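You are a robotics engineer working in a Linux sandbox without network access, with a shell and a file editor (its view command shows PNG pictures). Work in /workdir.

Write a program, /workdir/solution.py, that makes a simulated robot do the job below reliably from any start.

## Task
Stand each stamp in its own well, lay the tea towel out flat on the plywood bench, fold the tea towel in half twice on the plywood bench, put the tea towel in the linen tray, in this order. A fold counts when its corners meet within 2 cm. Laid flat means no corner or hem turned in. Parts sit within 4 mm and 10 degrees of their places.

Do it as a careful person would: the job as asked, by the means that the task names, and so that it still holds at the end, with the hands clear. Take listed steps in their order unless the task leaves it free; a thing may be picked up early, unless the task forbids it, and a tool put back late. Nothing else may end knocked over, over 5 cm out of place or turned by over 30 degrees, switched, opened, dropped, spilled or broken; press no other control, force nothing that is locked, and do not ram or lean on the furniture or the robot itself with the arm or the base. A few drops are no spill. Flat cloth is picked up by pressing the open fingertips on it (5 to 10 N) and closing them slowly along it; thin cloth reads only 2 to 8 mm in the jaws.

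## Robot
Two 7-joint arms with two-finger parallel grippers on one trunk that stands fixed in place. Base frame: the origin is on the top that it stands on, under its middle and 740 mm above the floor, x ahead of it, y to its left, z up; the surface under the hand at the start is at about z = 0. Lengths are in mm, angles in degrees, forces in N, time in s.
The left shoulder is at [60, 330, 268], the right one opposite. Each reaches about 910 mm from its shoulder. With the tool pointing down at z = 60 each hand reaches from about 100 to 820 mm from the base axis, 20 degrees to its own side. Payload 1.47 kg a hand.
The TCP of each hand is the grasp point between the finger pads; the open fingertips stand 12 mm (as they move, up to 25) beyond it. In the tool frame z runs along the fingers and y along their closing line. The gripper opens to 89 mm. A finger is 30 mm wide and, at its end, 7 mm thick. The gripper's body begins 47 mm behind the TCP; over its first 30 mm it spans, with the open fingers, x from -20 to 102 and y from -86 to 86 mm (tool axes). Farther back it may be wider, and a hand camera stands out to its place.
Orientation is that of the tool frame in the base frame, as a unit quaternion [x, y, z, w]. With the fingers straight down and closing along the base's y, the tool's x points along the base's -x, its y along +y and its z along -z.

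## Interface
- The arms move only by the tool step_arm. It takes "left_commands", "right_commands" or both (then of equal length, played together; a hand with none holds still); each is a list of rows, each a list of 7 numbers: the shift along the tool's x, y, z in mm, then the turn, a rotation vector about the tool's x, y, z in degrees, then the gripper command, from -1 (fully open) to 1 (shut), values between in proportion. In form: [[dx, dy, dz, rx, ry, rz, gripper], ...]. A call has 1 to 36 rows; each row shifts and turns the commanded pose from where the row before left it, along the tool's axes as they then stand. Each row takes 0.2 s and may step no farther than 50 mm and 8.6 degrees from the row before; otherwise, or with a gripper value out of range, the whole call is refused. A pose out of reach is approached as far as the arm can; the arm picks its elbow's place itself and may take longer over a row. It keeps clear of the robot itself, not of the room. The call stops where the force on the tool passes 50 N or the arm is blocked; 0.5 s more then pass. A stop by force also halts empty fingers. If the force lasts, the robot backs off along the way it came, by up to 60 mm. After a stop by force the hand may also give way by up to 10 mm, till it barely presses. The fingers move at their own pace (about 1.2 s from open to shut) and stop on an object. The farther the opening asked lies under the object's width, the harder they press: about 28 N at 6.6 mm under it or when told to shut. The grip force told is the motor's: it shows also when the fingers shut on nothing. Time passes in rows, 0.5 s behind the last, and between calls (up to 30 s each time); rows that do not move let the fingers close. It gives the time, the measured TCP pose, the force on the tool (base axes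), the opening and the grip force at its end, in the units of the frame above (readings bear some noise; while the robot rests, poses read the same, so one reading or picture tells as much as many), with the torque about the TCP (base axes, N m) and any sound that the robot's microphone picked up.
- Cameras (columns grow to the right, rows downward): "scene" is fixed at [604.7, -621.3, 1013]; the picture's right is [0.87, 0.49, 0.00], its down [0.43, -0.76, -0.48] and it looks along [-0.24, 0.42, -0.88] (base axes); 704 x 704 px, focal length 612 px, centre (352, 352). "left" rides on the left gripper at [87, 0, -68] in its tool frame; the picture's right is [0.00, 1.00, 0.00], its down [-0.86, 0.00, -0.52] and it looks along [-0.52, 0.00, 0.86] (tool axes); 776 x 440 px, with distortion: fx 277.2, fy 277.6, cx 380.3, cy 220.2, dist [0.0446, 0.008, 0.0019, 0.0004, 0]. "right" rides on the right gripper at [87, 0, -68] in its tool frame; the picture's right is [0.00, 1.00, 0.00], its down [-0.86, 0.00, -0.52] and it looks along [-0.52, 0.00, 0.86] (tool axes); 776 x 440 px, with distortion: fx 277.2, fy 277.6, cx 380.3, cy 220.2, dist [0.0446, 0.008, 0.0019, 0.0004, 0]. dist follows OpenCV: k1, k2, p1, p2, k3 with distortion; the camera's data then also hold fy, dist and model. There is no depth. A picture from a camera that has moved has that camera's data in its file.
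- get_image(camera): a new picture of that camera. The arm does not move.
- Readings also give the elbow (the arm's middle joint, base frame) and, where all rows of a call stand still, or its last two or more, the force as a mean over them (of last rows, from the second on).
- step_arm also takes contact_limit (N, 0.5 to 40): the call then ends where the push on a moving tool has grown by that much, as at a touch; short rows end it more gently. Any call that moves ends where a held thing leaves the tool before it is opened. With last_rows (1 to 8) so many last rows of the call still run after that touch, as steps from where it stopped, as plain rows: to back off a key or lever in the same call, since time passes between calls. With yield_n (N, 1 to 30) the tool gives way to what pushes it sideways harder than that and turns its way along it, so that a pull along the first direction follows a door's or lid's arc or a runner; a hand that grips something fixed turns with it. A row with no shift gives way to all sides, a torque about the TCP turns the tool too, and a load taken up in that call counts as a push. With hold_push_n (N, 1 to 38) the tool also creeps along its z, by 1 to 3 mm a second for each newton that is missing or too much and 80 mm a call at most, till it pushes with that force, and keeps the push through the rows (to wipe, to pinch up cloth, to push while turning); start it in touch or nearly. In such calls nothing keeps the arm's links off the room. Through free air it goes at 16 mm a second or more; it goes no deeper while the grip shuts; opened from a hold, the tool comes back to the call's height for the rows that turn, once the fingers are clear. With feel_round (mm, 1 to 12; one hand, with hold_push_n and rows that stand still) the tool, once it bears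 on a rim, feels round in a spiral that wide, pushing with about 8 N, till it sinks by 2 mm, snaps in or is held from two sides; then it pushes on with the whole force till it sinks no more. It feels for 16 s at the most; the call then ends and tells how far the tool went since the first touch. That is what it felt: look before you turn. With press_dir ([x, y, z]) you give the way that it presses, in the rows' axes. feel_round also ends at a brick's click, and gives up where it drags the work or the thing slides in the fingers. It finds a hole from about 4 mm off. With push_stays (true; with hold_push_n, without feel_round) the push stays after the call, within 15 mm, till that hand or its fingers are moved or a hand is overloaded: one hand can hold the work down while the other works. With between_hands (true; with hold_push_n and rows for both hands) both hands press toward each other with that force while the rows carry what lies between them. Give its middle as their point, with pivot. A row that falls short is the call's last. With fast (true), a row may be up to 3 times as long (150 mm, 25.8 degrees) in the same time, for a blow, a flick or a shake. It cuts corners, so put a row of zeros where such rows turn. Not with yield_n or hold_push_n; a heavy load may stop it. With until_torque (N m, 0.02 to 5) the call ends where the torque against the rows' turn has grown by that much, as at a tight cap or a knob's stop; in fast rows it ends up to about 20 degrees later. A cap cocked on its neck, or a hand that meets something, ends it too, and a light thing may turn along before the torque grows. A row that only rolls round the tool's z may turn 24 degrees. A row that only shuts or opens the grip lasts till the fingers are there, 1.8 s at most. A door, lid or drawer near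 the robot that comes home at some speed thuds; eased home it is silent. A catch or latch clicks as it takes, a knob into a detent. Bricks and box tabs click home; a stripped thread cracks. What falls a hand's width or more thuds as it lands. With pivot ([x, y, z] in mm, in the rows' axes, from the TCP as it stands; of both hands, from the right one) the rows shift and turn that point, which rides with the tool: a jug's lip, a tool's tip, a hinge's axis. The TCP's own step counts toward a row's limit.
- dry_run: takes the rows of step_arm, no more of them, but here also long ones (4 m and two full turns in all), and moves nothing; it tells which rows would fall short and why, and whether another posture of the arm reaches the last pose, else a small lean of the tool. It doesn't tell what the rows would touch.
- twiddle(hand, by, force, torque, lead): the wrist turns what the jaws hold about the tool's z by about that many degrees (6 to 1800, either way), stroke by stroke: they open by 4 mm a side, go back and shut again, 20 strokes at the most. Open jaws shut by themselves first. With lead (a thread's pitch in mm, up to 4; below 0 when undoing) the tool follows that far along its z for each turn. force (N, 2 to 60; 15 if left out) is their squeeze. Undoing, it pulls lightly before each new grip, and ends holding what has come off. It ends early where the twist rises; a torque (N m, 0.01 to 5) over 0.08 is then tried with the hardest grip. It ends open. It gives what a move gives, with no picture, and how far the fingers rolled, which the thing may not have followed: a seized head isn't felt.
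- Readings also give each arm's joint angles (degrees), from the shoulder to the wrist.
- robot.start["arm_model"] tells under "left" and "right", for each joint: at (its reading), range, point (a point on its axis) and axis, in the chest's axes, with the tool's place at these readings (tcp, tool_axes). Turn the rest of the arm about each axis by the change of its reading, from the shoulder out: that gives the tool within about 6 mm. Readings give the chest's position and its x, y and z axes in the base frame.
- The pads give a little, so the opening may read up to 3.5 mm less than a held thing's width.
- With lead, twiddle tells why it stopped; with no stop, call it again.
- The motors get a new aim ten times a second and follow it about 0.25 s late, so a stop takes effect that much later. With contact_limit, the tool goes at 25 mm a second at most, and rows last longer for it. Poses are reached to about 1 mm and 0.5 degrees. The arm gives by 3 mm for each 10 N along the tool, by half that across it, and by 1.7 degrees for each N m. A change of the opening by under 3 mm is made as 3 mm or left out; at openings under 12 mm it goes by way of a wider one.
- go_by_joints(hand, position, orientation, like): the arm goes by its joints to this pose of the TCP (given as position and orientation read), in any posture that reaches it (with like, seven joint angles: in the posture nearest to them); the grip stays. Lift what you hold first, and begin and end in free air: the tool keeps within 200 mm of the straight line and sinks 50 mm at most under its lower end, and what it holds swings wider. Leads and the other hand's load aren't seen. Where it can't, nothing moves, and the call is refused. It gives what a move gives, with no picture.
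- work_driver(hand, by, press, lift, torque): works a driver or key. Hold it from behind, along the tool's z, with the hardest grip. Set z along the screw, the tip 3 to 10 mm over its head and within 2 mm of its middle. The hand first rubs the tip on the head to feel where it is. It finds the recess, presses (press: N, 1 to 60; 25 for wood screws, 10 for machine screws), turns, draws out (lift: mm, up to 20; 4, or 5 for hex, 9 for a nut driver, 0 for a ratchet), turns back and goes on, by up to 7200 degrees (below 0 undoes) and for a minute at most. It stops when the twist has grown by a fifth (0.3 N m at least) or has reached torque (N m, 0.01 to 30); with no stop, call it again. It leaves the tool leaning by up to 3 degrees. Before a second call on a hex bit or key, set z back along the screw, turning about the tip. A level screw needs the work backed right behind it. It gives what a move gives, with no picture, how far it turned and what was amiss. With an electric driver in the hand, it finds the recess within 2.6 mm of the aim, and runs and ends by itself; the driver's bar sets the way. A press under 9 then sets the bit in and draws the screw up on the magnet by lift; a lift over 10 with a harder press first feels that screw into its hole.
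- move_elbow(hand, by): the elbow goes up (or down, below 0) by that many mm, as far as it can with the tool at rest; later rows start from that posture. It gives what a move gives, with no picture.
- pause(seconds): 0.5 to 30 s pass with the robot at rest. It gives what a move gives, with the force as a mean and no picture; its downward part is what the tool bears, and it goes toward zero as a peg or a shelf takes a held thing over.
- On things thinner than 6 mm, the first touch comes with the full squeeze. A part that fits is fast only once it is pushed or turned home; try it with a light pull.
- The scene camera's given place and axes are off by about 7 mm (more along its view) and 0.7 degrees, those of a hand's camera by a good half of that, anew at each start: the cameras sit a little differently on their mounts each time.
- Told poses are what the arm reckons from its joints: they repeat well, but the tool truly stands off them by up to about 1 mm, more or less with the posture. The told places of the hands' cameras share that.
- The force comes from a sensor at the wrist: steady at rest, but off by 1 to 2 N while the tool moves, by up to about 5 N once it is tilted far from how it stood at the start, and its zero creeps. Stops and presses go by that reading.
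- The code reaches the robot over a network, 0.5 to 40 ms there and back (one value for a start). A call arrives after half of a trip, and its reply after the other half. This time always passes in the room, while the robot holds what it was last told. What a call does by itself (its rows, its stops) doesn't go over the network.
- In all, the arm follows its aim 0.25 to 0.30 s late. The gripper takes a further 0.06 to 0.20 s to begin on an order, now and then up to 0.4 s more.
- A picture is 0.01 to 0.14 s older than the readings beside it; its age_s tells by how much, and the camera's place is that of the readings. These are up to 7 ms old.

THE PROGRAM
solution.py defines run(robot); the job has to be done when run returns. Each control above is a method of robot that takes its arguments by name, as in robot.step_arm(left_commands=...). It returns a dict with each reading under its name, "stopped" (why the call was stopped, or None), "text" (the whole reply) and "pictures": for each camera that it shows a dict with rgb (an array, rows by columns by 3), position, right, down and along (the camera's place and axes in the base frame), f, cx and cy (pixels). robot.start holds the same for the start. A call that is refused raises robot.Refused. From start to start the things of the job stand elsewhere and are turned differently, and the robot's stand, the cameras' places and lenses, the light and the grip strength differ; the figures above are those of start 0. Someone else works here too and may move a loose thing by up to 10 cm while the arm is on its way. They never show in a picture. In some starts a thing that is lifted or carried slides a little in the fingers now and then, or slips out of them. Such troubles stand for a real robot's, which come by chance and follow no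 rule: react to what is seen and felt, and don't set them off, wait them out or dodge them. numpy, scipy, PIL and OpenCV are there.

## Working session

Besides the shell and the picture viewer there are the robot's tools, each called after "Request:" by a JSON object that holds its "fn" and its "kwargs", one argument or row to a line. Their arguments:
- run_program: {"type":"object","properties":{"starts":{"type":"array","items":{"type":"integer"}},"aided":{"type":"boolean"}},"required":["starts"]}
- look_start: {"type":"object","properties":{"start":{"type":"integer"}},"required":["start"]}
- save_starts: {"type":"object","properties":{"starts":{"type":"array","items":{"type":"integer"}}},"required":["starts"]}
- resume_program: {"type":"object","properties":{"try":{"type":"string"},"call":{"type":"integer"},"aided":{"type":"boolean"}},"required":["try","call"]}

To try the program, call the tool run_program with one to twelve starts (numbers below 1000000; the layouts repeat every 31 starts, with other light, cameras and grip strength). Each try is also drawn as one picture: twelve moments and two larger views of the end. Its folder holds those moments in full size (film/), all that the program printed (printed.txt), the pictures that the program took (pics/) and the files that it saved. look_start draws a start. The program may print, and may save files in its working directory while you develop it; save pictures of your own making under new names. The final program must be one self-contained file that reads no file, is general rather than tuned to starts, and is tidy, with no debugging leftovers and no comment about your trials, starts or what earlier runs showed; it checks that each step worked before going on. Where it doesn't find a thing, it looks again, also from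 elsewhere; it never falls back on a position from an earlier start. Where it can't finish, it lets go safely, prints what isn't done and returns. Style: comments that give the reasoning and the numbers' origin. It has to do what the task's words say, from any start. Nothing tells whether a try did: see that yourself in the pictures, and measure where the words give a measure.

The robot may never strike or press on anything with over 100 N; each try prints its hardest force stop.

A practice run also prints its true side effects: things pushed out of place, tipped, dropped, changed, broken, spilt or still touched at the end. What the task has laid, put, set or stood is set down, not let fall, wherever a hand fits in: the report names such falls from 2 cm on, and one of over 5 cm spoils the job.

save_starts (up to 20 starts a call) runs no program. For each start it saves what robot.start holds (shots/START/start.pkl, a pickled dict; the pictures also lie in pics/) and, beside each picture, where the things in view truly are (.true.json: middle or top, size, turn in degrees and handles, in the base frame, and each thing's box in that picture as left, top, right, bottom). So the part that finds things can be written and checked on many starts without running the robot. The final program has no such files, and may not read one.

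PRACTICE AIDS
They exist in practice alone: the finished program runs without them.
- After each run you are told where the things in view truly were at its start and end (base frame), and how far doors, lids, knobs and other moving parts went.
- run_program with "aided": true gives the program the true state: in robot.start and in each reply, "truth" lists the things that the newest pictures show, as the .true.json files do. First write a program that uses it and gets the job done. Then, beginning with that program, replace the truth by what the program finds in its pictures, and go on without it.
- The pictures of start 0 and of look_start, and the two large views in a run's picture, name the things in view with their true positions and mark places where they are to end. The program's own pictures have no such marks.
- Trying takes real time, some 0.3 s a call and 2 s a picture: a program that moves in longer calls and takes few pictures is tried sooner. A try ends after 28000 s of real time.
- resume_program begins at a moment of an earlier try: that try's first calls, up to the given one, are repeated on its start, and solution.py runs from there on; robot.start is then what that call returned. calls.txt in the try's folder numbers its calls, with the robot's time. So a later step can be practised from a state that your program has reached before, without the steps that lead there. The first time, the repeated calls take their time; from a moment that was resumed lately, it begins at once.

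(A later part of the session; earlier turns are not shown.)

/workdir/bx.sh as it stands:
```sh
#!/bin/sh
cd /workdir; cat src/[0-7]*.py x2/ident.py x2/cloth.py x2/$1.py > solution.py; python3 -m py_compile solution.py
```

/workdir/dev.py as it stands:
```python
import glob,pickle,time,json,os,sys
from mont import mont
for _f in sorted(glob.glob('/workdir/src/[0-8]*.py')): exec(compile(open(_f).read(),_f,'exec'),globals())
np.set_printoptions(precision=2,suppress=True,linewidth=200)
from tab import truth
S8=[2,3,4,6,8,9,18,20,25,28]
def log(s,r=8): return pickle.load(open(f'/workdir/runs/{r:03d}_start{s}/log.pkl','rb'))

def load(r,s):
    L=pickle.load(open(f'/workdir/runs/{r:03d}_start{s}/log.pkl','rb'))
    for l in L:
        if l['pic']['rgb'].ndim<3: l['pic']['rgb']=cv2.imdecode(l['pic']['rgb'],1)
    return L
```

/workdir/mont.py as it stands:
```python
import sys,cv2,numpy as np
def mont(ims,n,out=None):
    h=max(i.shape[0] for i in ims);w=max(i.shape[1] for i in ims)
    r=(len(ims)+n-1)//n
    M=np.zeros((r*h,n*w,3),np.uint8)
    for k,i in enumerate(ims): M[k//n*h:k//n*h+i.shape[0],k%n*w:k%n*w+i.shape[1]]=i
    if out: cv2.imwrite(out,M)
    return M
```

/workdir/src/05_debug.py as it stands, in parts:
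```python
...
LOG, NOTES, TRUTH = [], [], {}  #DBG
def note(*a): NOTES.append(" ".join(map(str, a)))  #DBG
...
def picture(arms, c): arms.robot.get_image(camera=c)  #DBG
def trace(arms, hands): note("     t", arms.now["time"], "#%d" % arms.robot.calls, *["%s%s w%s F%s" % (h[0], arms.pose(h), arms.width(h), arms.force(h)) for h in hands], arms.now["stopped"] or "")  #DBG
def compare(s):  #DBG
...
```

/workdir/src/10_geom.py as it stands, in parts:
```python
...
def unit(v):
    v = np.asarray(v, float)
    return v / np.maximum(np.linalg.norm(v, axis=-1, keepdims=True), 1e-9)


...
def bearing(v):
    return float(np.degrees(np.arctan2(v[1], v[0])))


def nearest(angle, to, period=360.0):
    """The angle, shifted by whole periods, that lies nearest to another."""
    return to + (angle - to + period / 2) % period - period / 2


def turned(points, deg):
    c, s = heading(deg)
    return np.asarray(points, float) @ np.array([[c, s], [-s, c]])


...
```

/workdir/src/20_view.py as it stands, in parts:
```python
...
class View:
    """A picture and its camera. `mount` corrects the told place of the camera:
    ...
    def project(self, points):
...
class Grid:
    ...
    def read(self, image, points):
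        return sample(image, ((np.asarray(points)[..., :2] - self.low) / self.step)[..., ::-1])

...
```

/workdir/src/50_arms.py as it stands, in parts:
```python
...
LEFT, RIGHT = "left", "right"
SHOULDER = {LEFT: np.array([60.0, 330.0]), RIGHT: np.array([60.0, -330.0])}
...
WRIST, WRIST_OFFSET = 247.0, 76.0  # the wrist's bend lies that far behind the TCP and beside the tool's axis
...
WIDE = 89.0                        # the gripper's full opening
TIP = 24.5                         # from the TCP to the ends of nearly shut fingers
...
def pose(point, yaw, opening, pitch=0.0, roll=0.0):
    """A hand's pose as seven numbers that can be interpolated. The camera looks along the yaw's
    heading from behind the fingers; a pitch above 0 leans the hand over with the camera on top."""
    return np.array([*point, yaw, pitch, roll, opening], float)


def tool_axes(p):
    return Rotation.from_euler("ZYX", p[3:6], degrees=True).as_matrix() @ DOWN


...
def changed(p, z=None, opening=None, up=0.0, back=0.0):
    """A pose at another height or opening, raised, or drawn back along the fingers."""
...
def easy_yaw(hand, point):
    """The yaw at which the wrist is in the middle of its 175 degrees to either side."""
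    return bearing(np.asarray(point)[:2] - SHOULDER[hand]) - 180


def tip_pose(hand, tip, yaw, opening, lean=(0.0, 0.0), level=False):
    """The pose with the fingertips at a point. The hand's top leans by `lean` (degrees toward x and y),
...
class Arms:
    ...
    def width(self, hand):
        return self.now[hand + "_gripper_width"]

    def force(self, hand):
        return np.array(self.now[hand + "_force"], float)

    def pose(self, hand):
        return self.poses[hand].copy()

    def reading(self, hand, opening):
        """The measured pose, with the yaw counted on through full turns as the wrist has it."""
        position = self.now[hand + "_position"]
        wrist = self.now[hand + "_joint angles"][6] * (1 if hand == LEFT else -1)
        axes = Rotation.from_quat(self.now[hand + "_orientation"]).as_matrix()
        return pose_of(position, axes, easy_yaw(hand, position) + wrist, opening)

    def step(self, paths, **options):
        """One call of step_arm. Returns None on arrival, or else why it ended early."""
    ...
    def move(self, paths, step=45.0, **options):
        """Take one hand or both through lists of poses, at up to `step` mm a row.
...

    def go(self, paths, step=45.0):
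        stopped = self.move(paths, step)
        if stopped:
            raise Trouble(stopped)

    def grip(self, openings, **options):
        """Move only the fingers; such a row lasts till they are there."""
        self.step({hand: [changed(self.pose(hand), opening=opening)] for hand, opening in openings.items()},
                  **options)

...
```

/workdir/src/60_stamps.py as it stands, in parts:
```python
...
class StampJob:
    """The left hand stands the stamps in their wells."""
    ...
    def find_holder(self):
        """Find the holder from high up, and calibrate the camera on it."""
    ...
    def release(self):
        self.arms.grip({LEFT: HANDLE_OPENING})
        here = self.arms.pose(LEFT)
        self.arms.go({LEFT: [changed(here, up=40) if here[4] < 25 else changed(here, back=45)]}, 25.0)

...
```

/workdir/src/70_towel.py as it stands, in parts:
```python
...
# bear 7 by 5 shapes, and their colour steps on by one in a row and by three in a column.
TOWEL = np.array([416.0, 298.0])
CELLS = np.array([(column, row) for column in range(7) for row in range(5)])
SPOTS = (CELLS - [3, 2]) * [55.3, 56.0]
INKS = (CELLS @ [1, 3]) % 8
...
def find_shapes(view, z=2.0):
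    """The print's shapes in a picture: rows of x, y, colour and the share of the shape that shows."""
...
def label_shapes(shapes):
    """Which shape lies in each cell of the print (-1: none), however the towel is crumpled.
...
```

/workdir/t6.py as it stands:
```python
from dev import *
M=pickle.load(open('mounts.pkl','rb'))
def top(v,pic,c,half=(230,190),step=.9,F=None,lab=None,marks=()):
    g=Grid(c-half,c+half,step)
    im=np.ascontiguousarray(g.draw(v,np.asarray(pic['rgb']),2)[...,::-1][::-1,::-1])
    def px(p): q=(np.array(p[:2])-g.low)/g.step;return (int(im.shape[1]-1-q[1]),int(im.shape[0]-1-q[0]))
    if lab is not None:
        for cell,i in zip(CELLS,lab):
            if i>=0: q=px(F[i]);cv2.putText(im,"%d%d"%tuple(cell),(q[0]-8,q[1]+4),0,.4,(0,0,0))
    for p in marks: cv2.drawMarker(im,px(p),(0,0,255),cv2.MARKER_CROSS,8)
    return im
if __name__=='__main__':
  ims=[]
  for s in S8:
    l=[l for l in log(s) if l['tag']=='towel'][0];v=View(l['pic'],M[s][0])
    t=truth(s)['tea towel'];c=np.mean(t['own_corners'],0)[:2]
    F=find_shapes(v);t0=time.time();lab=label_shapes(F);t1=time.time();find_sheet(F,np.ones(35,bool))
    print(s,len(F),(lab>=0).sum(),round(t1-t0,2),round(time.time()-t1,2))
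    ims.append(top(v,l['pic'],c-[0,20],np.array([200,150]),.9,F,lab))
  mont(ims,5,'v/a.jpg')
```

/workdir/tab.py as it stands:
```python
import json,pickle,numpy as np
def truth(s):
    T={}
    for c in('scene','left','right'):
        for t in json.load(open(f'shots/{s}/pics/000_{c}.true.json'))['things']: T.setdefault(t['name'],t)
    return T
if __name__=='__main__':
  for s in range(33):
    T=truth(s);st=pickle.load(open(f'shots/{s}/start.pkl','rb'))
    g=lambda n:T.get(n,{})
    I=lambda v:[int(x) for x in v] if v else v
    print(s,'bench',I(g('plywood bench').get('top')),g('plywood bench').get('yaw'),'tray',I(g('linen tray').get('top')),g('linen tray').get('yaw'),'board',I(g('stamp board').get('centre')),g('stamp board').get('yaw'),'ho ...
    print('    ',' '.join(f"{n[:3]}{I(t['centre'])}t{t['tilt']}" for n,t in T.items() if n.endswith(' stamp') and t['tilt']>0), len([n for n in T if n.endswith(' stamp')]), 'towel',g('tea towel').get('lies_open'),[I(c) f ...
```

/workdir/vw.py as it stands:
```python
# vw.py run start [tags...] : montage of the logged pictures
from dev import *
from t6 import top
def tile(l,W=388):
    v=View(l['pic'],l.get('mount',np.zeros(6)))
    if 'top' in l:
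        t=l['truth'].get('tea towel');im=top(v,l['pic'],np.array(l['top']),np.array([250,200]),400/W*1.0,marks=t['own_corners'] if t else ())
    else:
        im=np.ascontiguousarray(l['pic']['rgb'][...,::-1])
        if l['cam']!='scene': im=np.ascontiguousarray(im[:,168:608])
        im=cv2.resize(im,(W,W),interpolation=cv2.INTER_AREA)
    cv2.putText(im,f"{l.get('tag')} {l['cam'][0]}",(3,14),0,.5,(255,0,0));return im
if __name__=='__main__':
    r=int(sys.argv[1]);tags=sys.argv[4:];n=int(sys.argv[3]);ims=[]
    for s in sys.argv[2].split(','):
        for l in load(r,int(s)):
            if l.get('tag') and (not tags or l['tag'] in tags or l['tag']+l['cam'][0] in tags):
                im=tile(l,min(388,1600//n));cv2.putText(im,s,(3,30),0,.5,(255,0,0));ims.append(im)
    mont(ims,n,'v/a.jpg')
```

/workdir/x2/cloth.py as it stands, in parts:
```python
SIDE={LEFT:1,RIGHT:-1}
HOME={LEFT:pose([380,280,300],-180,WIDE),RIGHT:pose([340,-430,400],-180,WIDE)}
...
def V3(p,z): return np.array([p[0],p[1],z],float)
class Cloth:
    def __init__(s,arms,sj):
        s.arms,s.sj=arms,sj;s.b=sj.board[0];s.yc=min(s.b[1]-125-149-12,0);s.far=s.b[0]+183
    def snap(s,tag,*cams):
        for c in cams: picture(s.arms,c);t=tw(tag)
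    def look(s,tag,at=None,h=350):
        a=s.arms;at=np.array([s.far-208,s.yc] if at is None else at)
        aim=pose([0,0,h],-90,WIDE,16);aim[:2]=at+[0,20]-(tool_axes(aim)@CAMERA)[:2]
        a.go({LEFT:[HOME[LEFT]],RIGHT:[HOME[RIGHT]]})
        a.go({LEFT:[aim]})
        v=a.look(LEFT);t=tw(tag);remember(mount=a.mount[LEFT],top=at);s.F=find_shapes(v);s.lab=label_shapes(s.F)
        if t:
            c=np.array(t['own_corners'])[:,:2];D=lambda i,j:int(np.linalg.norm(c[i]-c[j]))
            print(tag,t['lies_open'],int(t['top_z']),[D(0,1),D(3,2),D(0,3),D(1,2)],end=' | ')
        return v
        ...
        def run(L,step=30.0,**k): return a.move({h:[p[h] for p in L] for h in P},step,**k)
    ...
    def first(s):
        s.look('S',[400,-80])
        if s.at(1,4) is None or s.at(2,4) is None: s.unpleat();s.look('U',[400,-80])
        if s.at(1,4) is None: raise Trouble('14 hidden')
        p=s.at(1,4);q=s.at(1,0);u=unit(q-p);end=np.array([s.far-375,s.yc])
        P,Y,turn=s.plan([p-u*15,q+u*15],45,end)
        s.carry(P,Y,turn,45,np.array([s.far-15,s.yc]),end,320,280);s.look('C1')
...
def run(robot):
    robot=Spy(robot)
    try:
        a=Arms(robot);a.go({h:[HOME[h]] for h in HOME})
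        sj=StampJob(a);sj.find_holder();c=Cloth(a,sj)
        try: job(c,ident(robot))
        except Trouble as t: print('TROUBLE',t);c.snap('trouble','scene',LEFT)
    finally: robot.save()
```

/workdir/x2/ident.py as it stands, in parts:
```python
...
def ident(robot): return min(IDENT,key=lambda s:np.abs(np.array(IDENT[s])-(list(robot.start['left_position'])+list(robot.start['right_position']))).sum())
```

```bash
cd /workdir && python3 - <<'E'
import re
p='src/50_arms.py';s=open(p).read()
s=s.replace('''    def go(self, paths, step=45.0):
        stopped = self.move(paths, step)
''','''    def raise_elbow(self, hand):
        """As the wrist turns, the elbow drifts sideways, toward the walls. At its highest it is back in line."""
        here = self.pose(hand)
        reach = (here[:3] - WRIST * tool_axes(here)[:, 2])[:2] - SHOULDER[hand]
        aside = turned(self.now[hand + "_elbow"][:2] - SHOULDER[hand], -bearing(reach))[1]
        if abs(aside) > 50:
            before = self.now[hand + "_elbow"]  #DBG
            self.now = self.robot.move_elbow(hand=hand, by=150)
            note("     elbow", hand, int(aside), before, self.now[hand + "_elbow"], self.reading(hand, here[6]) - here, self.now["time"])  #DBG

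    def go(self, paths, step=45.0):
        """A move through free air, which has to arrive."""
        for hand, path in paths.items():
            if np.abs(np.array(path) - self.pose(hand))[:, :4].max() > 90:
                self.raise_elbow(hand)
        stopped = self.move(paths, step)
''')
open(p,'w').write(s)
p='src/60_stamps.py';s=open(p).read()
s=s.replace('''        self.arms.go({LEFT: [changed(here, up=40) if here[4] < 25 else changed(here, back=45)]}, 25.0)''','''        self.arms.move({LEFT: [changed(here, up=40) if here[4] < 25 else changed(here, back=45)]}, 25.0)''')
open(p,'w').write(s)
p='src/70_towel.py';s=open(p).read()
s=s.replace("TOWEL = np.array([416.0, 298.0])","TOWEL = np.array([422.0, 302.0])").replace("[55.3, 56.0]","[56.5, 56.7]")
open(p,'w').write(s)
p='src/05_debug.py';s=open(p).read()
s=s.replace('''"%s%s w%s F%s" % (h[0], arms.pose(h), arms.width(h), arms.force(h))''','''"%s%s w%s F%s E%s" % (h[0], np.round(arms.pose(h)[:6], 1).tolist(), arms.width(h), arms.force(h).tolist(), np.int32(arms.now[h + "_elbow"]).tolist())''')
open(p,'w').write(s)
p='x2/cloth.py';s=open(p).read()
s=s.replace("s.yc=min(s.b[1]-125-149-12,0);","s.yc=min(s.b[1]-125-149-12,0,min((t.get('centre') or t['top'])[1] for n,t in TRUTH.items() if n.endswith(' stamp'))-200);")
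s=s.replace("aim=pose([0,0,h],-90,WIDE,16);aim[:2]=at+[0,20]-","aim=pose([0,0,h],-270,WIDE,16);aim[:2]=at-[0,20]-")
s=s.replace("        a.go({LEFT:[HOME[LEFT]],RIGHT:[HOME[RIGHT]]})\n        a.go({LEFT:[aim]})","        a.go({LEFT:[changed(a.pose(LEFT),z=300)],RIGHT:[HOME[RIGHT]]})\n        a.go({LEFT:[aim]})")
s=s.replace("        sj=StampJob(a);sj.find_holder();c=Cloth(a,sj)","        sj=StampJob(a)\n        if ident(robot) not in CLOTH: return sj.run()\n        sj.find_holder();c=Cloth(a,sj)")
open(p,'w').write(s)
E
cat > x2/e2.py <<'E'

CLOTH=(0,5,18,22,26)
def edge(c,A,lean,mode,twist=0,gap=6):
    a=c.arms;C=np.array(TRUTH['tea towel']['own_corners'],float);far=np.argsort(-C[:,0])[:2];far=far[np.argsort(-C[far,1])]
    u=unit(C[far[0],:2]-C[far[1],:2]);out=turned(u,-90);w=A+gap;G={};O={}
    for h,i in zip((LEFT,RIGHT),far):
        o=turned(out,SIDE[h]*twist);O[h]=o
        p=C[i,:2]-o*(A-w/2)-(0 if twist else SIDE[h]*u*17)
        y=nearest(bearing(o)-SIDE[h]*90,easy_yaw(h,p))
        G[h]=tip_pose(h,V3(p,0),y,w,lean*o,True)
    a.go({h:[changed(G[h],up=40),changed(G[h],up=14)] for h in G})
    a.move({h:[changed(g,up=0)] for h,g in G.items()},6.0,contact_limit=5)
    a.step({h:[a.pose(h)]*3 for h in G},hold_push_n=7)
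    if mode=='fast': a.grip({h:0.0 for h in G},hold_push_n=7)
    else:
        ws=np.linspace(w,0,int(w/4)+1)[1:];k={'sym':0,'pin':-.5,'push':.5}[mode]
        a.step({h:[changed(a.pose(h),opening=x)+np.r_[O[h]*k*(w-x),0,0,0,0,0] for x in list(ws)+[0,0]] for h in G},hold_push_n=7)
    c.snap('E%d/%d/%s/%d'%(A,lean,mode,twist),LEFT);C1=np.array(TRUTH['tea towel']['own_corners'],float)
    tips={h:a.pose(h)[:3]+TIP*tool_axes(a.pose(h))[:,2] for h in G};W=[a.width(h) for h in G]
    a.grip({h:w for h in G});a.go({h:[changed(a.pose(h),up=50)] for h in G});c.snap('after',LEFT);C2=np.array(TRUTH['tea towel']['own_corners'],float)
    note('RES',A,lean,mode,twist,*['%.1f,%d,%d,%d,%d'%(x,C1[i,2],(C1[i,:2]-tips[h][:2])@O[h],C2[i,2],(C2[i,:2]-C[i,:2])@O[h]) for x,h,i in zip(W,G,far)])
def job(c,s):
    c.far-=90;c.far=max(c.far,500);c.first();c.arms.go({LEFT:[HOME[LEFT]]})
    for v in [(18,6,'pin'),(18,6,'sym'),(12,6,'pin'),(18,3,'pin'),(18,12,'pin'),(18,6,'fast'),(12,12,'sym'),(12,3,'fast'),(18,6,'push'),(22,4,'pin',45),(22,10,'sym',45),(26,6,'pin'),(26,3,'sym'),(26,12,'sym'),(32,4,'pin',45),(32,10,'sym',45),(18,20,'sym')]:
        edge(c,*v)
E
./bx.sh e2
```

```text
(no output)
```

Request:
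{"fn": "run_program", "kwargs": {
  "starts": [0,5,18,22,6,9,25],
  "aided": true
}}

```text
start 0: the program crashed; ended at 33 s after 14 calls; force stops 0; side effects: none; picture: runs/013_start0/film.png
truly, at the start (base frame, mm): round stamp middle [555.0, 492.0, 13.0], turned -3.0 degrees; square stamp middle [431.0, 268.0, 35.0], turned 16.0 degrees; triangle stamp middle [526.0, 335.0, 35.0], turned 90.0 degrees; hexagon stamp middle [458.0, 161.0, 26.0], turned 83.0 degrees; oblong stamp middle [484.0, 322.0, 35.0], turned 167.0 degrees; oval stamp middle [491.0, 250.0, 35.0], turned -142.0 degrees; diamond stamp middle [548.0, 260.0, 35.0], turned 2.0 degrees; pentagon stamp middle [474.0, 449.0, 26.0], turned -82.0 degrees; tea towel middle [419.0, -66.0, 10.0], its own corners [[573.0, -75.0, 1.0], [534.0, 15.0, 29.0], [273.0, -16.0, 1.0], [298.0, -122.0, 1.0]], 41% lying open; plywood bench top [186.0, -40.0, 0.0], turned 90.0 degrees; linen tray top [386.0, -426.0, 4.0], turned 111.0 degrees; stamp board middle [406.0, 305.0, 5.0], turned 90.0 degrees; stamp holder middle [336.0, 305.0, 18.0], turned 90.0 degrees
truly, at the end (base frame, mm): round stamp middle [555.0, 492.0, 13.0], turned -3.0 degrees; square stamp middle [431.0, 268.0, 35.0], turned 16.0 degrees; triangle stamp middle [526.0, 335.0, 35.0], turned 90.0 degrees; hexagon stamp middle [458.0, 161.0, 26.0], turned 83.0 degrees; oblong stamp middle [484.0, 322.0, 35.0], turned 167.0 degrees; oval stamp middle [491.0, 250.0, 35.0], turned -142.0 degrees; diamond stamp middle [548.0, 260.0, 35.0], turned 2.0 degrees; pentagon stamp middle [474.0, 449.0, 26.0], turned -82.0 degrees; tea towel middle [419.0, -66.0, 10.0], its own corners [[573.0, -75.0, 1.0], [534.0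, 15.0, 29.0], [273.0, -16.0, 1.0], [298.0, -122.0, 1.0]], 41% lying open; plywood bench top [186.0, -40.0, 0.0], turned 90.0 degrees; linen tray top [386.0, -426.0, 4.0], turned 111.0 degrees; linen tray middle [386.0, -426.0, 13.0], turned 111.0 degrees
S 0.41 46 [98, 108, 278, 262] | Traceback (most recent call last):
  File "<frozen runpy>", line 203, in _run_module_as_main
  File "<frozen runpy>", line 88, in _run_code
  File "solution.py", line 1480, in run
    try: job(c,ident(robot))
         ~~~^^^^^^^^^^^^^^^^
  File "solution.py", line 1505, in job
    c.far-=90;c.far=max(c.far,500);c.first();c.arms.go({LEFT:[HOME[LEFT]]})
                                   ~~~~~~~^^
  File "solution.py", line 1446, in first
    if s.at(1,4) is None or s.at(2,4) is None: s.unpleat();s.look('U',[400,-80])
                                               ~~~~~~~~~^^
  File "solution.py", line 1439, in unpleat
    a=s.arms;p=s.at(6,4);u=unit(s.at(6,2)-p);p=p-u*15;left=turned(unit(s.at(1,0)-s.at(2,0)),180)
                                ~~~~~~~~~^~
TypeError: unsupported operand type(s) for -: 'float' and 'NoneType'

start 5: the program ran to its end; ended at 48 s after 21 calls; force stops 1, the hardest at 50 N; side effects: stamp triangle is still touched; stamp oval is still touched; picture: runs/013_start5/film.png
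truly, at the start (base frame, mm): round stamp middle [561.0, 356.0, 35.0], turned 11.0 degrees; square stamp middle [461.0, 275.0, 35.0], turned 90.0 degrees; triangle stamp middle [439.0, 337.0, 35.0], turned -145.0 degrees; hexagon stamp middle [531.0, 215.0, 35.0], turned 90.0 degrees; oblong stamp middle [443.0, 382.0, 35.0], turned -92.0 degrees; oval stamp middle [483.0, 209.0, 35.0], turned -147.0 degrees; diamond stamp middle [531.0, 275.0, 35.0], turned 90.0 degrees; pentagon stamp middle [413.0, 486.0, 11.0], turned 14.0 degrees; tea towel middle [413.0, -81.0, 12.0], its own corners [[562.0, -60.0, 1.0], [517.0, 16.0, 30.0], [260.0, -38.0, 1.0], [300.0, -143.0, 1.0]], 42% lying open; linen tray top [386.0, -414.0, 4.0], turned 78.0 degrees; stamp board middle [406.0, 305.0, 5.0], turned 90.0 degrees; stamp holder middle [336.0, 305.0, 18.0], turned 90.0 degrees; linen tray middle [386.0, -414.0, 13.0], turned 78.0 degrees
truly, at the end (base frame, mm): round stamp middle [561.0, 356.0, 35.0], turned 11.0 degrees; square stamp middle [461.0, 275.0, 35.0], turned 90.0 degrees; triangle stamp middle [455.0, 342.0, 36.0], turned -142.0 degrees; hexagon stamp middle [531.0, 215.0, 35.0], turned 90.0 degrees; oblong stamp middle [443.0, 382.0, 35.0], turned -92.0 degrees; oval stamp middle [482.0, 204.0, 35.0], turned -143.0 degrees; diamond stamp middle [531.0, 275.0, 35.0], turned 90.0 degrees; pentagon stamp middle [413.0, 486.0, 11.0], turned 14.0 degrees; tea towel middle [413.0, -81.0, 12.0], its own corners [[562.0, -60.0, 1.0], [517.0, 16.0, 30.0], [260.0, -38.0, 1.0], [300.0, -143.0, 1.0]], 42% lying open; plywood bench top [186.0, -40.0, 0.0], turned 90.0 degrees; linen tray top [386.0, -414.0, 4.0], turned 78.0 degrees; stamp board middle [406.0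, 305.0, 5.0], turned 90.0 degrees; stamp holder middle [336.0, 305.0, 18.0], turned 90.0 degrees
S 0.42 49 [88, 112, 274, 262] | TROUBLE stopped in row 20 (right hand): the force on the tool passed its limit at 50 N (the readings are from after the stop); the commanded pose is now the measured one

start 18: the program ran to its end; ended at 285 s after 173 calls; force stops 0; side effects: none; picture: runs/013_start18/film.png
truly, at the start (base frame, mm): round stamp middle [497.0, 478.0, 35.0], turned -24.0 degrees; square stamp middle [417.0, 257.0, 35.0], turned -81.0 degrees; triangle stamp middle [476.0, 385.0, 35.0], turned 90.0 degrees; hexagon stamp middle [497.0, 199.0, 26.0], turned 132.0 degrees; oblong stamp middle [406.0, 374.0, 35.0], turned 170.0 degrees; oval stamp middle [397.0, 210.0, 26.0], turned 91.0 degrees; diamond stamp middle [476.0, 287.0, 35.0], turned -119.0 degrees; pentagon stamp middle [409.0, 447.0, 35.0], turned 90.0 degrees; tea towel middle [305.0, -7.0, 13.0], its own corners [[455.0, -4.0, 1.0], [418.0, 79.0, 29.0], [155.0, 42.0, 1.0], [188.0, -67.0, 1.0]], 40% lying open; plywood bench top [136.0, 10.0, 0.0], turned 90.0 degrees; linen tray top [315.0, -377.0, 4.0], turned 101.0 degrees; stamp holder middle [286.0, 355.0, 18.0], turned 90.0 degrees; stamp board middle [356.0, 355.0, 5.0], turned 90.0 degrees
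truly, at the end (base frame, mm): round stamp middle [497.0, 478.0, 35.0], turned -24.0 degrees; square stamp middle [417.0, 257.0, 35.0], turned -81.0 degrees; triangle stamp middle [476.0, 385.0, 35.0], turned 90.0 degrees; hexagon stamp middle [497.0, 199.0, 26.0], turned 132.0 degrees; oblong stamp middle [406.0, 374.0, 35.0], turned 170.0 degrees; oval stamp middle [397.0, 210.0, 26.0], turned 91.0 degrees; diamond stamp middle [476.0, 287.0, 35.0], turned -119.0 degrees; pentagon stamp middle [409.0, 447.0, 35.0], turned 90.0 degrees; tea towel middle [278.0, 4.0, 3.0], its own corners [[198.0, -150.0, 1.0], [456.0, -149.0, 1.0], [479.0, 152.0, 1.0], [151.0, 134.0, 16.0]], 82% lying open; plywood bench top [136.0, 10.0, 0.0], turned 90.0 degrees; stamp board middle [356.0, 355.0, 5.0], turned 90.0 degrees; linen tray middle [315.0, -377.0, 13.0], turned 101.0 degrees; stamp holder middle [286.0, 355.0, 18.0], turned 90.0 degrees
S 0.4 55 [90, 113, 274, 265] | C1 0.76 29 [234, 308, 288, 313] |

start 22: the program ran to its end; ended at 75 s after 36 calls; force stops 0; side effects: none; picture: runs/013_start22/film.png
truly, at the start (base frame, mm): round stamp middle [581.0, 445.0, 35.0], turned 90.0 degrees; square stamp middle [516.0, 307.0, 35.0], turned -120.0 degrees; triangle stamp middle [576.0, 385.0, 35.0], turned 90.0 degrees; hexagon stamp middle [581.0, 265.0, 35.0], turned 90.0 degrees; oblong stamp middle [484.0, 420.0, 35.0], turned 46.0 degrees; oval stamp middle [545.0, 204.0, 11.0], turned -47.0 degrees; diamond stamp middle [589.0, 200.0, 26.0], turned -133.0 degrees; pentagon stamp middle [508.0, 543.0, 11.0], turned 2.0 degrees; tea towel middle [377.0, -24.0, 10.0], its own corners [[529.0, -21.0, 1.0], [486.0, 59.0, 30.0],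 [228.0, 20.0, 1.0], [261.0, -89.0, 1.0]], 42% lying open; linen tray top [410.0, -373.0, 4.0], turned 80.0 degrees; stamp holder middle [386.0, 355.0, 18.0], turned 90.0 degrees; stamp board middle [456.0, 355.0, 5.0], turned 90.0 degrees
truly, at the end (base frame, mm): round stamp middle [581.0, 445.0, 35.0], turned 90.0 degrees; square stamp middle [516.0, 307.0, 35.0], turned -120.0 degrees; triangle stamp middle [576.0, 385.0, 35.0], turned 90.0 degrees; hexagon stamp middle [581.0, 265.0, 35.0], turned 90.0 degrees; oblong stamp middle [484.0, 420.0, 35.0], turned 46.0 degrees; oval stamp middle [545.0, 204.0, 11.0], turned -47.0 degrees; diamond stamp middle [589.0, 200.0, 26.0], turned -133.0 degrees; pentagon stamp middle [508.0, 543.0, 11.0], turned 2.0 degrees; tea towel middle [299.0, -2.0, 2.0], its own corners [[246.0, 160.0, 12.0], [475.0, 156.0, 1.0], [499.0, -156.0, 2.0], [253.0, -143.0, 2.0]], 78% lying open; plywood bench top [236.0, 10.0, 0.0], turned 90.0 degrees; linen tray top [410.0, -373.0, 4.0], turned 80.0 degrees; linen tray middle [410.0, -373.0, 13.0], turned 80.0 degrees; stamp holder middle [386.0, 355.0, 18.0], turned 90.0 degrees; stamp board middle [456.0, 355.0, 5.0], turned 90.0 degrees
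S 0.42 45 [90, 113, 276, 260] | TROUBLE stopped in row 5 (right hand): the arm was blocked (upper arm on something outside); the commanded pose is now the measured one

start 6: the program ran to its end; ended at 333 s after 187 calls; force stops 0; side effects: none; picture: runs/013_start6/film.png
truly, at the start (base frame, mm): round stamp middle [436.0, 328.0, 35.0], turned 8.0 degrees; square stamp middle [508.0, 74.0, 12.0], turned 13.0 degrees; triangle stamp middle [494.0, 277.0, 35.0], turned 169.0 degrees; hexagon stamp middle [449.0, 109.0, 29.0], turned 165.0 degrees; oblong stamp middle [378.0, 320.0, 35.0], turned 169.0 degrees; oval stamp middle [443.0, 171.0, 35.0], turned -57.0 degrees; diamond stamp middle [425.0, 234.0, 35.0], turned 69.0 degrees; pentagon stamp middle [382.0, 426.0, 11.0], turned -1.0 degrees; tea towel middle [262.0, -96.0, 11.0], its own corners [[412.0, -77.0, 1.0], [362.0, 6.0, 26.0], [111.0, -61.0, 1.0], [152.0, -169.0, 1.0]], 41% lying open; plywood bench top [136.0, -90.0, 0.0], turned 90.0 degrees; stamp board middle [356.0, 255.0, 5.0], turned 90.0 degrees; stamp holder middle [286.0, 255.0, 18.0], turned 90.0 degrees; linen tray middle [335.0, -369.0, 13.0], turned 84.0 degrees
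truly, at the end (base frame, mm): round stamp middle [260.0, 172.0, 43.0], turned -16.0 degrees; square stamp middle [261.0, 226.0, 43.0], turned 178.0 degrees; triangle stamp middle [268.0, 276.0, 43.0], turned -150.0 degrees; hexagon stamp middle [261.0, 335.0, 43.0], turned -149.0 degrees; oblong stamp middle [316.0, 172.0, 43.0], turned 90.0 degrees; oval stamp middle [317.0, 226.0, 43.0], turned -90.0 degrees; diamond stamp middle [317.0, 280.0, 43.0], turned 90.0 degrees; pentagon stamp middle [316.0, 336.0, 43.0], turned 18.0 degrees; tea towel middle [262.0, -96.0, 11.0], its own corners [[412.0, -77.0, 1.0], [362.0, 6.0, 26.0], [111.0, -61.0, 1.0], [152.0, -169.0, 1.0]], 41% lying open; plywood bench top [136.0, -90.0, 0.0], turned 90.0 degrees; linen tray top [335.0, -369.0, 4.0], turned 84.0 degrees; stamp holder middle [288.0, 253.0, 18.0], turned 90.0 degrees; stamp board middle [356.0, 255.0, 5.0], turned 90.0 degrees; linen tray middle [335.0, -369.0, 13.0], turned 84.0 degrees
seated 8 332.5

start 9: the program ran to its end; ended at 287 s after 163 calls; force stops 0; side effects: none; picture: runs/013_start9/film.png
truly, at the start (base frame, mm): round stamp middle [590.0, 367.0, 35.0], turned 135.0 degrees; square stamp middle [511.0, 225.0, 35.0], turned 90.0 degrees; triangle stamp middle [606.0, 278.0, 35.0], turned -65.0 degrees; hexagon stamp middle [481.0, 173.0, 35.0], turned 80.0 degrees; oblong stamp middle [518.0, 313.0, 35.0], turned -84.0 degrees; oval stamp middle [554.0, 70.0, 11.0], turned 82.0 degrees; diamond stamp middle [551.0, 194.0, 35.0], turned 1.0 degrees; pentagon stamp middle [502.0, 363.0, 35.0], turned 147.0 degrees; tea towel middle [456.0, -91.0, 13.0], its own corners [[609.0, -83.0, 1.0], [565.0, 1.0,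 34.0], [303.0, -40.0, 1.0], [340.0, -151.0, 1.0]], 39% lying open; plywood bench top [236.0, -90.0, 0.0], turned 90.0 degrees; linen tray top [469.0, -347.0, 4.0], turned 98.0 degrees; stamp holder middle [386.0, 255.0, 18.0], turned 90.0 degrees; stamp board middle [456.0, 255.0, 5.0], turned 90.0 degrees; linen tray middle [469.0, -347.0, 13.0], turned 98.0 degrees
truly, at the end (base frame, mm): round stamp middle [359.0, 175.0, 43.0], turned 116.0 degrees; square stamp middle [360.0, 230.0, 43.0], turned 90.0 degrees; triangle stamp middle [367.0, 288.0, 43.0], turned -30.0 degrees; hexagon stamp middle [359.0, 337.0, 43.0], turned 91.0 degrees; oblong stamp middle [415.0, 175.0, 43.0], turned -90.0 degrees; oval stamp middle [415.0, 228.0, 43.0], turned 90.0 degrees; diamond stamp middle [416.0, 283.0, 43.0], turned 90.0 degrees; pentagon stamp middle [415.0, 336.0, 43.0], turned 162.0 degrees; tea towel middle [456.0, -91.0, 13.0], its own corners [[609.0, -83.0, 1.0], [565.0, 1.0, 34.0], [303.0, -40.0, 1.0], [340.0, -151.0, 1.0]], 39% lying open; plywood bench top [236.0, -90.0, 0.0], turned 90.0 degrees; linen tray top [469.0, -347.0, 4.0], turned 98.0 degrees; stamp holder middle [387.0, 256.0, 18.0], turned 90.0 degrees; stamp board middle [456.0, 255.0, 5.0], turned 90.0 degrees; linen tray middle [469.0, -347.0, 13.0], turned 98.0 degrees
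seated 8 287.5

start 25: the program ran to its end; ended at 267 s after 155 calls; force stops 0; side effects: none; picture: runs/013_start25/film.png
truly, at the start (base frame, mm): round stamp middle [552.0, 282.0, 35.0], turned 27.0 degrees; square stamp middle [461.0, 175.0, 35.0], turned 90.0 degrees; triangle stamp middle [520.0, 188.0, 35.0], turned 162.0 degrees; hexagon stamp middle [531.0, 115.0, 35.0], turned 90.0 degrees; oblong stamp middle [561.0, 347.0, 26.0], turned 112.0 degrees; oval stamp middle [433.0, 130.0, 35.0], turned 91.0 degrees; diamond stamp middle [482.0, 50.0, 26.0], turned -167.0 degrees; pentagon stamp middle [479.0, 262.0, 35.0], turned -171.0 degrees; tea towel middle [385.0, -206.0, 16.0], its own corners [[531.0, -247.0, 1.0], [514.0, -160.0, 19.0], [242.0, -110.0, 1.0], [264.0, -241.0, 22.0]], 39% lying open; plywood bench top [186.0, -140.0, 0.0], turned 90.0 degrees; linen tray top [397.0, -365.0, 4.0], turned 81.0 degrees; stamp holder middle [336.0, 205.0, 18.0], turned 90.0 degrees; stamp board middle [406.0, 205.0, 5.0], turned 90.0 degrees; linen tray middle [397.0, -365.0, 13.0], turned 81.0 degrees
truly, at the end (base frame, mm): round stamp middle [310.0, 123.0, 43.0], turned -4.0 degrees; square stamp middle [311.0, 177.0, 43.0], turned 89.0 degrees; triangle stamp middle [318.0, 226.0, 43.0], turned -150.0 degrees; hexagon stamp middle [312.0, 285.0, 43.0], turned 89.0 degrees; oblong stamp middle [366.0, 123.0, 43.0], turned 90.0 degrees; oval stamp middle [366.0, 177.0, 43.0], turned 89.0 degrees; diamond stamp middle [368.0, 231.0, 43.0], turned -91.0 degrees; pentagon stamp middle [367.0, 283.0, 43.0], turned 163.0 degrees; tea towel middle [385.0, -206.0, 16.0], its own corners [[531.0, -247.0, 1.0], [514.0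, -160.0, 19.0], [242.0, -110.0, 1.0], [264.0, -241.0, 22.0]], 39% lying open; plywood bench top [186.0, -140.0, 0.0], turned 90.0 degrees; linen tray top [397.0, -365.0, 4.0], turned 81.0 degrees; stamp holder middle [339.0, 204.0, 18.0], turned 90.0 degrees; stamp board middle [406.0, 205.0, 5.0], turned 90.0 degrees; linen tray middle [397.0, -365.0, 13.0], turned 81.0 degrees
seated 8 266.6
```

```bash
cd /workdir && grep -h RES runs/013_start18/notes.txt; echo; grep -h elbow runs/013_start{18,22}/notes.txt | cut -c1-150 | head -8; tail -n 7 runs/013_start22/notes.txt | grep " t " | cut -c1-400; grep " t " runs/013_start5/notes.txt | tail -n 3 | cut -c1-300; python3 - <<'E'
from dev import *
from t6 import top
ims=[]
for s in (0,5,18,22):
    l=[l for l in load(13,s) if l.get('tag')=='S'][0];v=View(l['pic'],l['mount']);F=find_shapes(v);lab=label_shapes(F)
    ims.append(top(v,l['pic'],np.array([400,-20]),np.array([250,250]),1.25,F,lab))
mont(ims,4,'v/a.jpg')
E
```

```text
RES 18 6 pin 0 4.8,0,2,1,0 5.5,1,1,1,-4
RES 18 6 sym 0 1.6,1,0,1,0 0.0,1,0,1,0
RES 12 6 pin 0 3.7,0,1,1,2 4.4,2,0,1,0
RES 18 3 pin 0 3.9,0,3,1,3 4.8,15,0,4,-2
RES 18 12 pin 0 0.0,0,0,1,1 1.6,18,3,3,0
RES 18 6 fast 0 0.0,0,1,1,0 0.0,1,0,1,0
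RES 12 12 sym 0 0.0,1,0,1,0 0.0,1,-1,1,-1
RES 12 3 fast 0 0.0,0,1,1,3 3.2,5,0,3,10
RES 18 6 push 0 3.2,0,1,1,11 4.8,13,1,4,17
RES 22 4 pin 45 0.5,1,0,1,-5 2.8,4,0,1,-9
RES 22 10 sym 45 0.0,0,0,1,0 2.1,1,0,1,0
RES 26 6 pin 0 3.7,1,1,1,3 0.7,1,9,1,-5
RES 26 3 sym 0 3.9,1,0,2,6 3.7,0,4,1,15
RES 26 12 sym 0 2.8,1,0,2,6 2.8,1,0,2,5
RES 32 4 pin 45 2.1,1,0,1,-7 2.3,2,0,1,-9
RES 32 10 sym 45 2.1,1,0,1,7 2.8,1,0,1,-2
RES 18 20 sym 0 2.1,1,-2,1,5 0.0,1,7,1,10

     elbow left 88 [-83.0, 407.8, 516.9] [-83.1, 391.9, 521.7] [ 0.1 -0.2 -0.2  0.2  0.2 -0.   0. ] 17.6
     elbow left -85 [-36.8, 351.1, 549.1] [-18.0, 356.2, 554.1] [ 0.4  0.9 -0.7 -0.1 -0.2 -0.1  0. ] 69.2
     elbow right 91 [-42.2, -348.0, 547.1] [37.2, -371.0, 561.9] [ 0.3  1.8  1.3 -0.1 -0.1 -0.2  0. ] 70.7
     elbow left -107 [-88.9, 441.1, 500.9] [-24.0, 470.0, 517.1] [ 0.1  0.6 -0.6 -0.  -0.1 -0.   0. ] 74.0
     elbow right -250 [59.0, -596.0, 401.1] [-62.7, -359.0, 538.0] [ 1.  -0.1 -1.2 -0.1 -0.   0.4  0. ] 84.5
     elbow left -115 [16.9, 209.0, 537.0] [0.8, 263.1, 551.8] [ 0.   0.1 -0.1  0.   0.   0.   0. ] 1.2
     elbow left -50 [-6.1, 344.0, 558.0] [-6.1, 344.0, 558.0] [-0.5 -0.2  1.1  0.1 -0.1 -0.1  0. ] 67.5
     elbow right 69 [-21.1, -330.0, 554.0] [-0.8, -340.1, 558.8] [ 0.4 -0.9 -0.7 -0.  -0.1  0.1  0. ] 68.5
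     t 74.8 #34 l[177.0, 130.1, 188.8, -90.0, 3.6, -2.0] w44.4 F[0.2, 0.2, 0.0] E[-83, 436, 505] r[212.4, -195.5, 208.4, -109.4, -2.3, -2.2] w62.9 F[0.1, 0.3, 0.0] E[-112, -449, 478] stopped in row 5 (right hand): the arm was blocked (upper arm on something outside); the commanded pose is now the measured one
     t 39.1 #17 l[379.8, 280.0, 300.0, -180.0, -0.0, 0.1] w88.8 F[0.1, -0.1, -0.1] E[-44, 327, 546] 
     t 43.1 #18 l[467.2, 341.8, 50.0, -70.8, -0.1, 0.0] w48.7 F[1.1, 0.0, 3.9] E[149, 344, 552] 
     t 47.7 #19 r[501.3, 235.9, 48.8, -251.1, -4.5, 1.0] w43.9 F[0.2, 0.2, -0.1] E[267, -128, 336] stopped in row 20 (right hand): the force on the tool passed its limit at 50 N (the readings are from after the stop); the commanded pose is now the measured one
```

View /workdir/v/a.jpg

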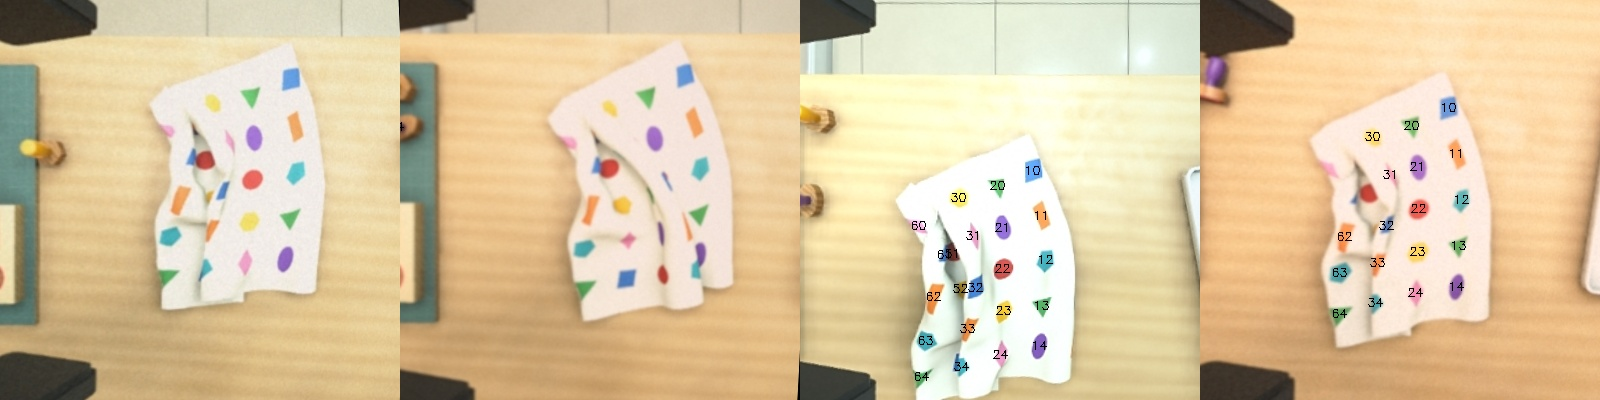

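```bash
cd /workdir && python3 - <<'E'
from dev import *
from vw import tile
ims=[]
for s in (18,2):
    L=load(12,s)
    for l in L:
        if l.get('tag') in('F1','F2','T'): ims.append(tile(l,320))
        if l.get('tag')=='hang':
            b=l['truth']['tea towel']['box'];cx,cy=(b[0]+b[2])//2,(b[1]+b[3])//2;im=l['pic']['rgb'][max(cy-130,0):cy+130,max(cx-130,0):cx+130,::-1];ims.append(cv2.resize(np.ascontiguousarray(im),(320,320)))
mont(ims,4,'v/a.jpg')
E
grep -hE "above|rubbed|then|TROUBLE" runs/013_start{6,9,25}/notes.txt | cut -c1-28 | tr '\n' ';'; echo; grep -h "well" runs/013_start{6,9}/notes.txt | tr '\n' ';' | sed 's/  */ /g'
```

```text
round above 0.6 [-0.1  0.3  ;triangle above -0.1 [0.1 0.3;hexagon above 0.1 [0.4 0.2 0;oblong above 7.6 [0.2 0.3 0.;   rubbed 1.0 -1.1;   then -1.0;oval above -0.7 [-0.2  0.3  ;diamond above 8.5 [0.  0.1 0;   rubbed 1.0 0.6;   then 0.6;square above 7.5 [ 0.2 -0.1 ;   rubbed 1.0 -0.3;   then -0.3;pentagon above -0.3 [-0.1  0;round above 8.4 [ 0.1  0.1 -;   rubbed 1.0 0.9;   then 0.9;square above 0.8 [ 0.1 -0.2 ;triangle above 8.8 [ 0.  -0.;   rubbed 1.0 0.5;   then 0.5;hexagon above 0.7 [-0.1 -0.2;oblong above 0.9 [ 0.2 -0.1 ;diamond above 0.6 [-0.1  0. ;pentagon above 1.0 [ 0.  -0.;oval above -0.0 [ 0.1 -0.2  ;round above 0.2 [-0.2  0.   ;square above 0.5 [ 0.1 -0.1 ;triangle above 7.8 [ 0.  -0.;   rubbed 1.0 -0.1;   then 0.0;hexagon above 0.5 [-0.4 -0.3;oblong above 0.3 [-0.5 -0.3 ;oval above 0.2 [-0.1 -0.1  0;diamond above 7.8 [-0.4 -0.6;   rubbed 1.0 -0.7;   then -0.7;pentagon above 0.4 [-0.3 -0.;oval above -0.5 [-0.6 -0.2  ;
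 well round [66. 62. 46. 43. 39.]; well square [62. 62. 50. 43. 40.]; well triangle [75. 67. 49. 50. 48.]; well hexagon [60. 59. 43. 40. 37.]; well oblong [53. 48. 45. 42. 40.]; well oval [61. 59. 50. 46. 42.]; well diamond [52. 50. 37. 32. 28.]; well pentagon [63. 57. 44. 40. 37.]; well round [62. 57. 45. 43. 40.]; well square [58. 55. 47. 44. 40.]; well triangle [73. 71. 53. 45. 44.]; well hexagon [60. 59. 49. 40. 37.]; well oblong [35. 37. 32. 29. 27.]; well oval [57. 58. 51. 46. 43.]; well diamond [56. 57. 43. 39. 36.]; well pentagon [66. 60. 46. 42. 39.];Traceback (most recent call last):
  File "<stdin>", line 9, in <module>
KeyError: 'box'
```

View /workdir/v/a.jpg

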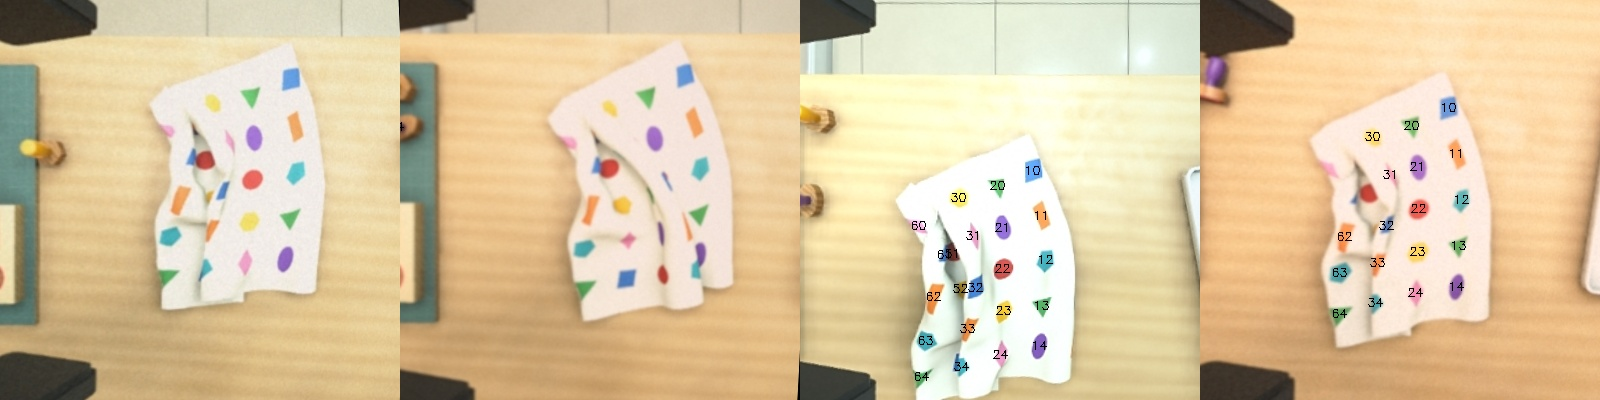

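```bash
cd /workdir && python3 - <<'E'
from dev import *
from vw import tile
ims=[]
for s in (18,2):
    L=load(12,s)
    for l in L:
        if l.get('tag') in('F1','F2','T'): ims.append(tile(l,300))
        if l.get('tag')=='hang':
            cx,cy=np.int32(View(l['pic']).project(np.array(l['now']['right_position'])-[0,0,100]));im=l['pic']['rgb'][max(cy-130,0):cy+130,max(cx-130,0):cx+130,::-1];ims.append(cv2.resize(np.ascontiguousarray(im),(300,300)))
mont(ims,4,'v/a.jpg')
E
```

```text
(no output)
```

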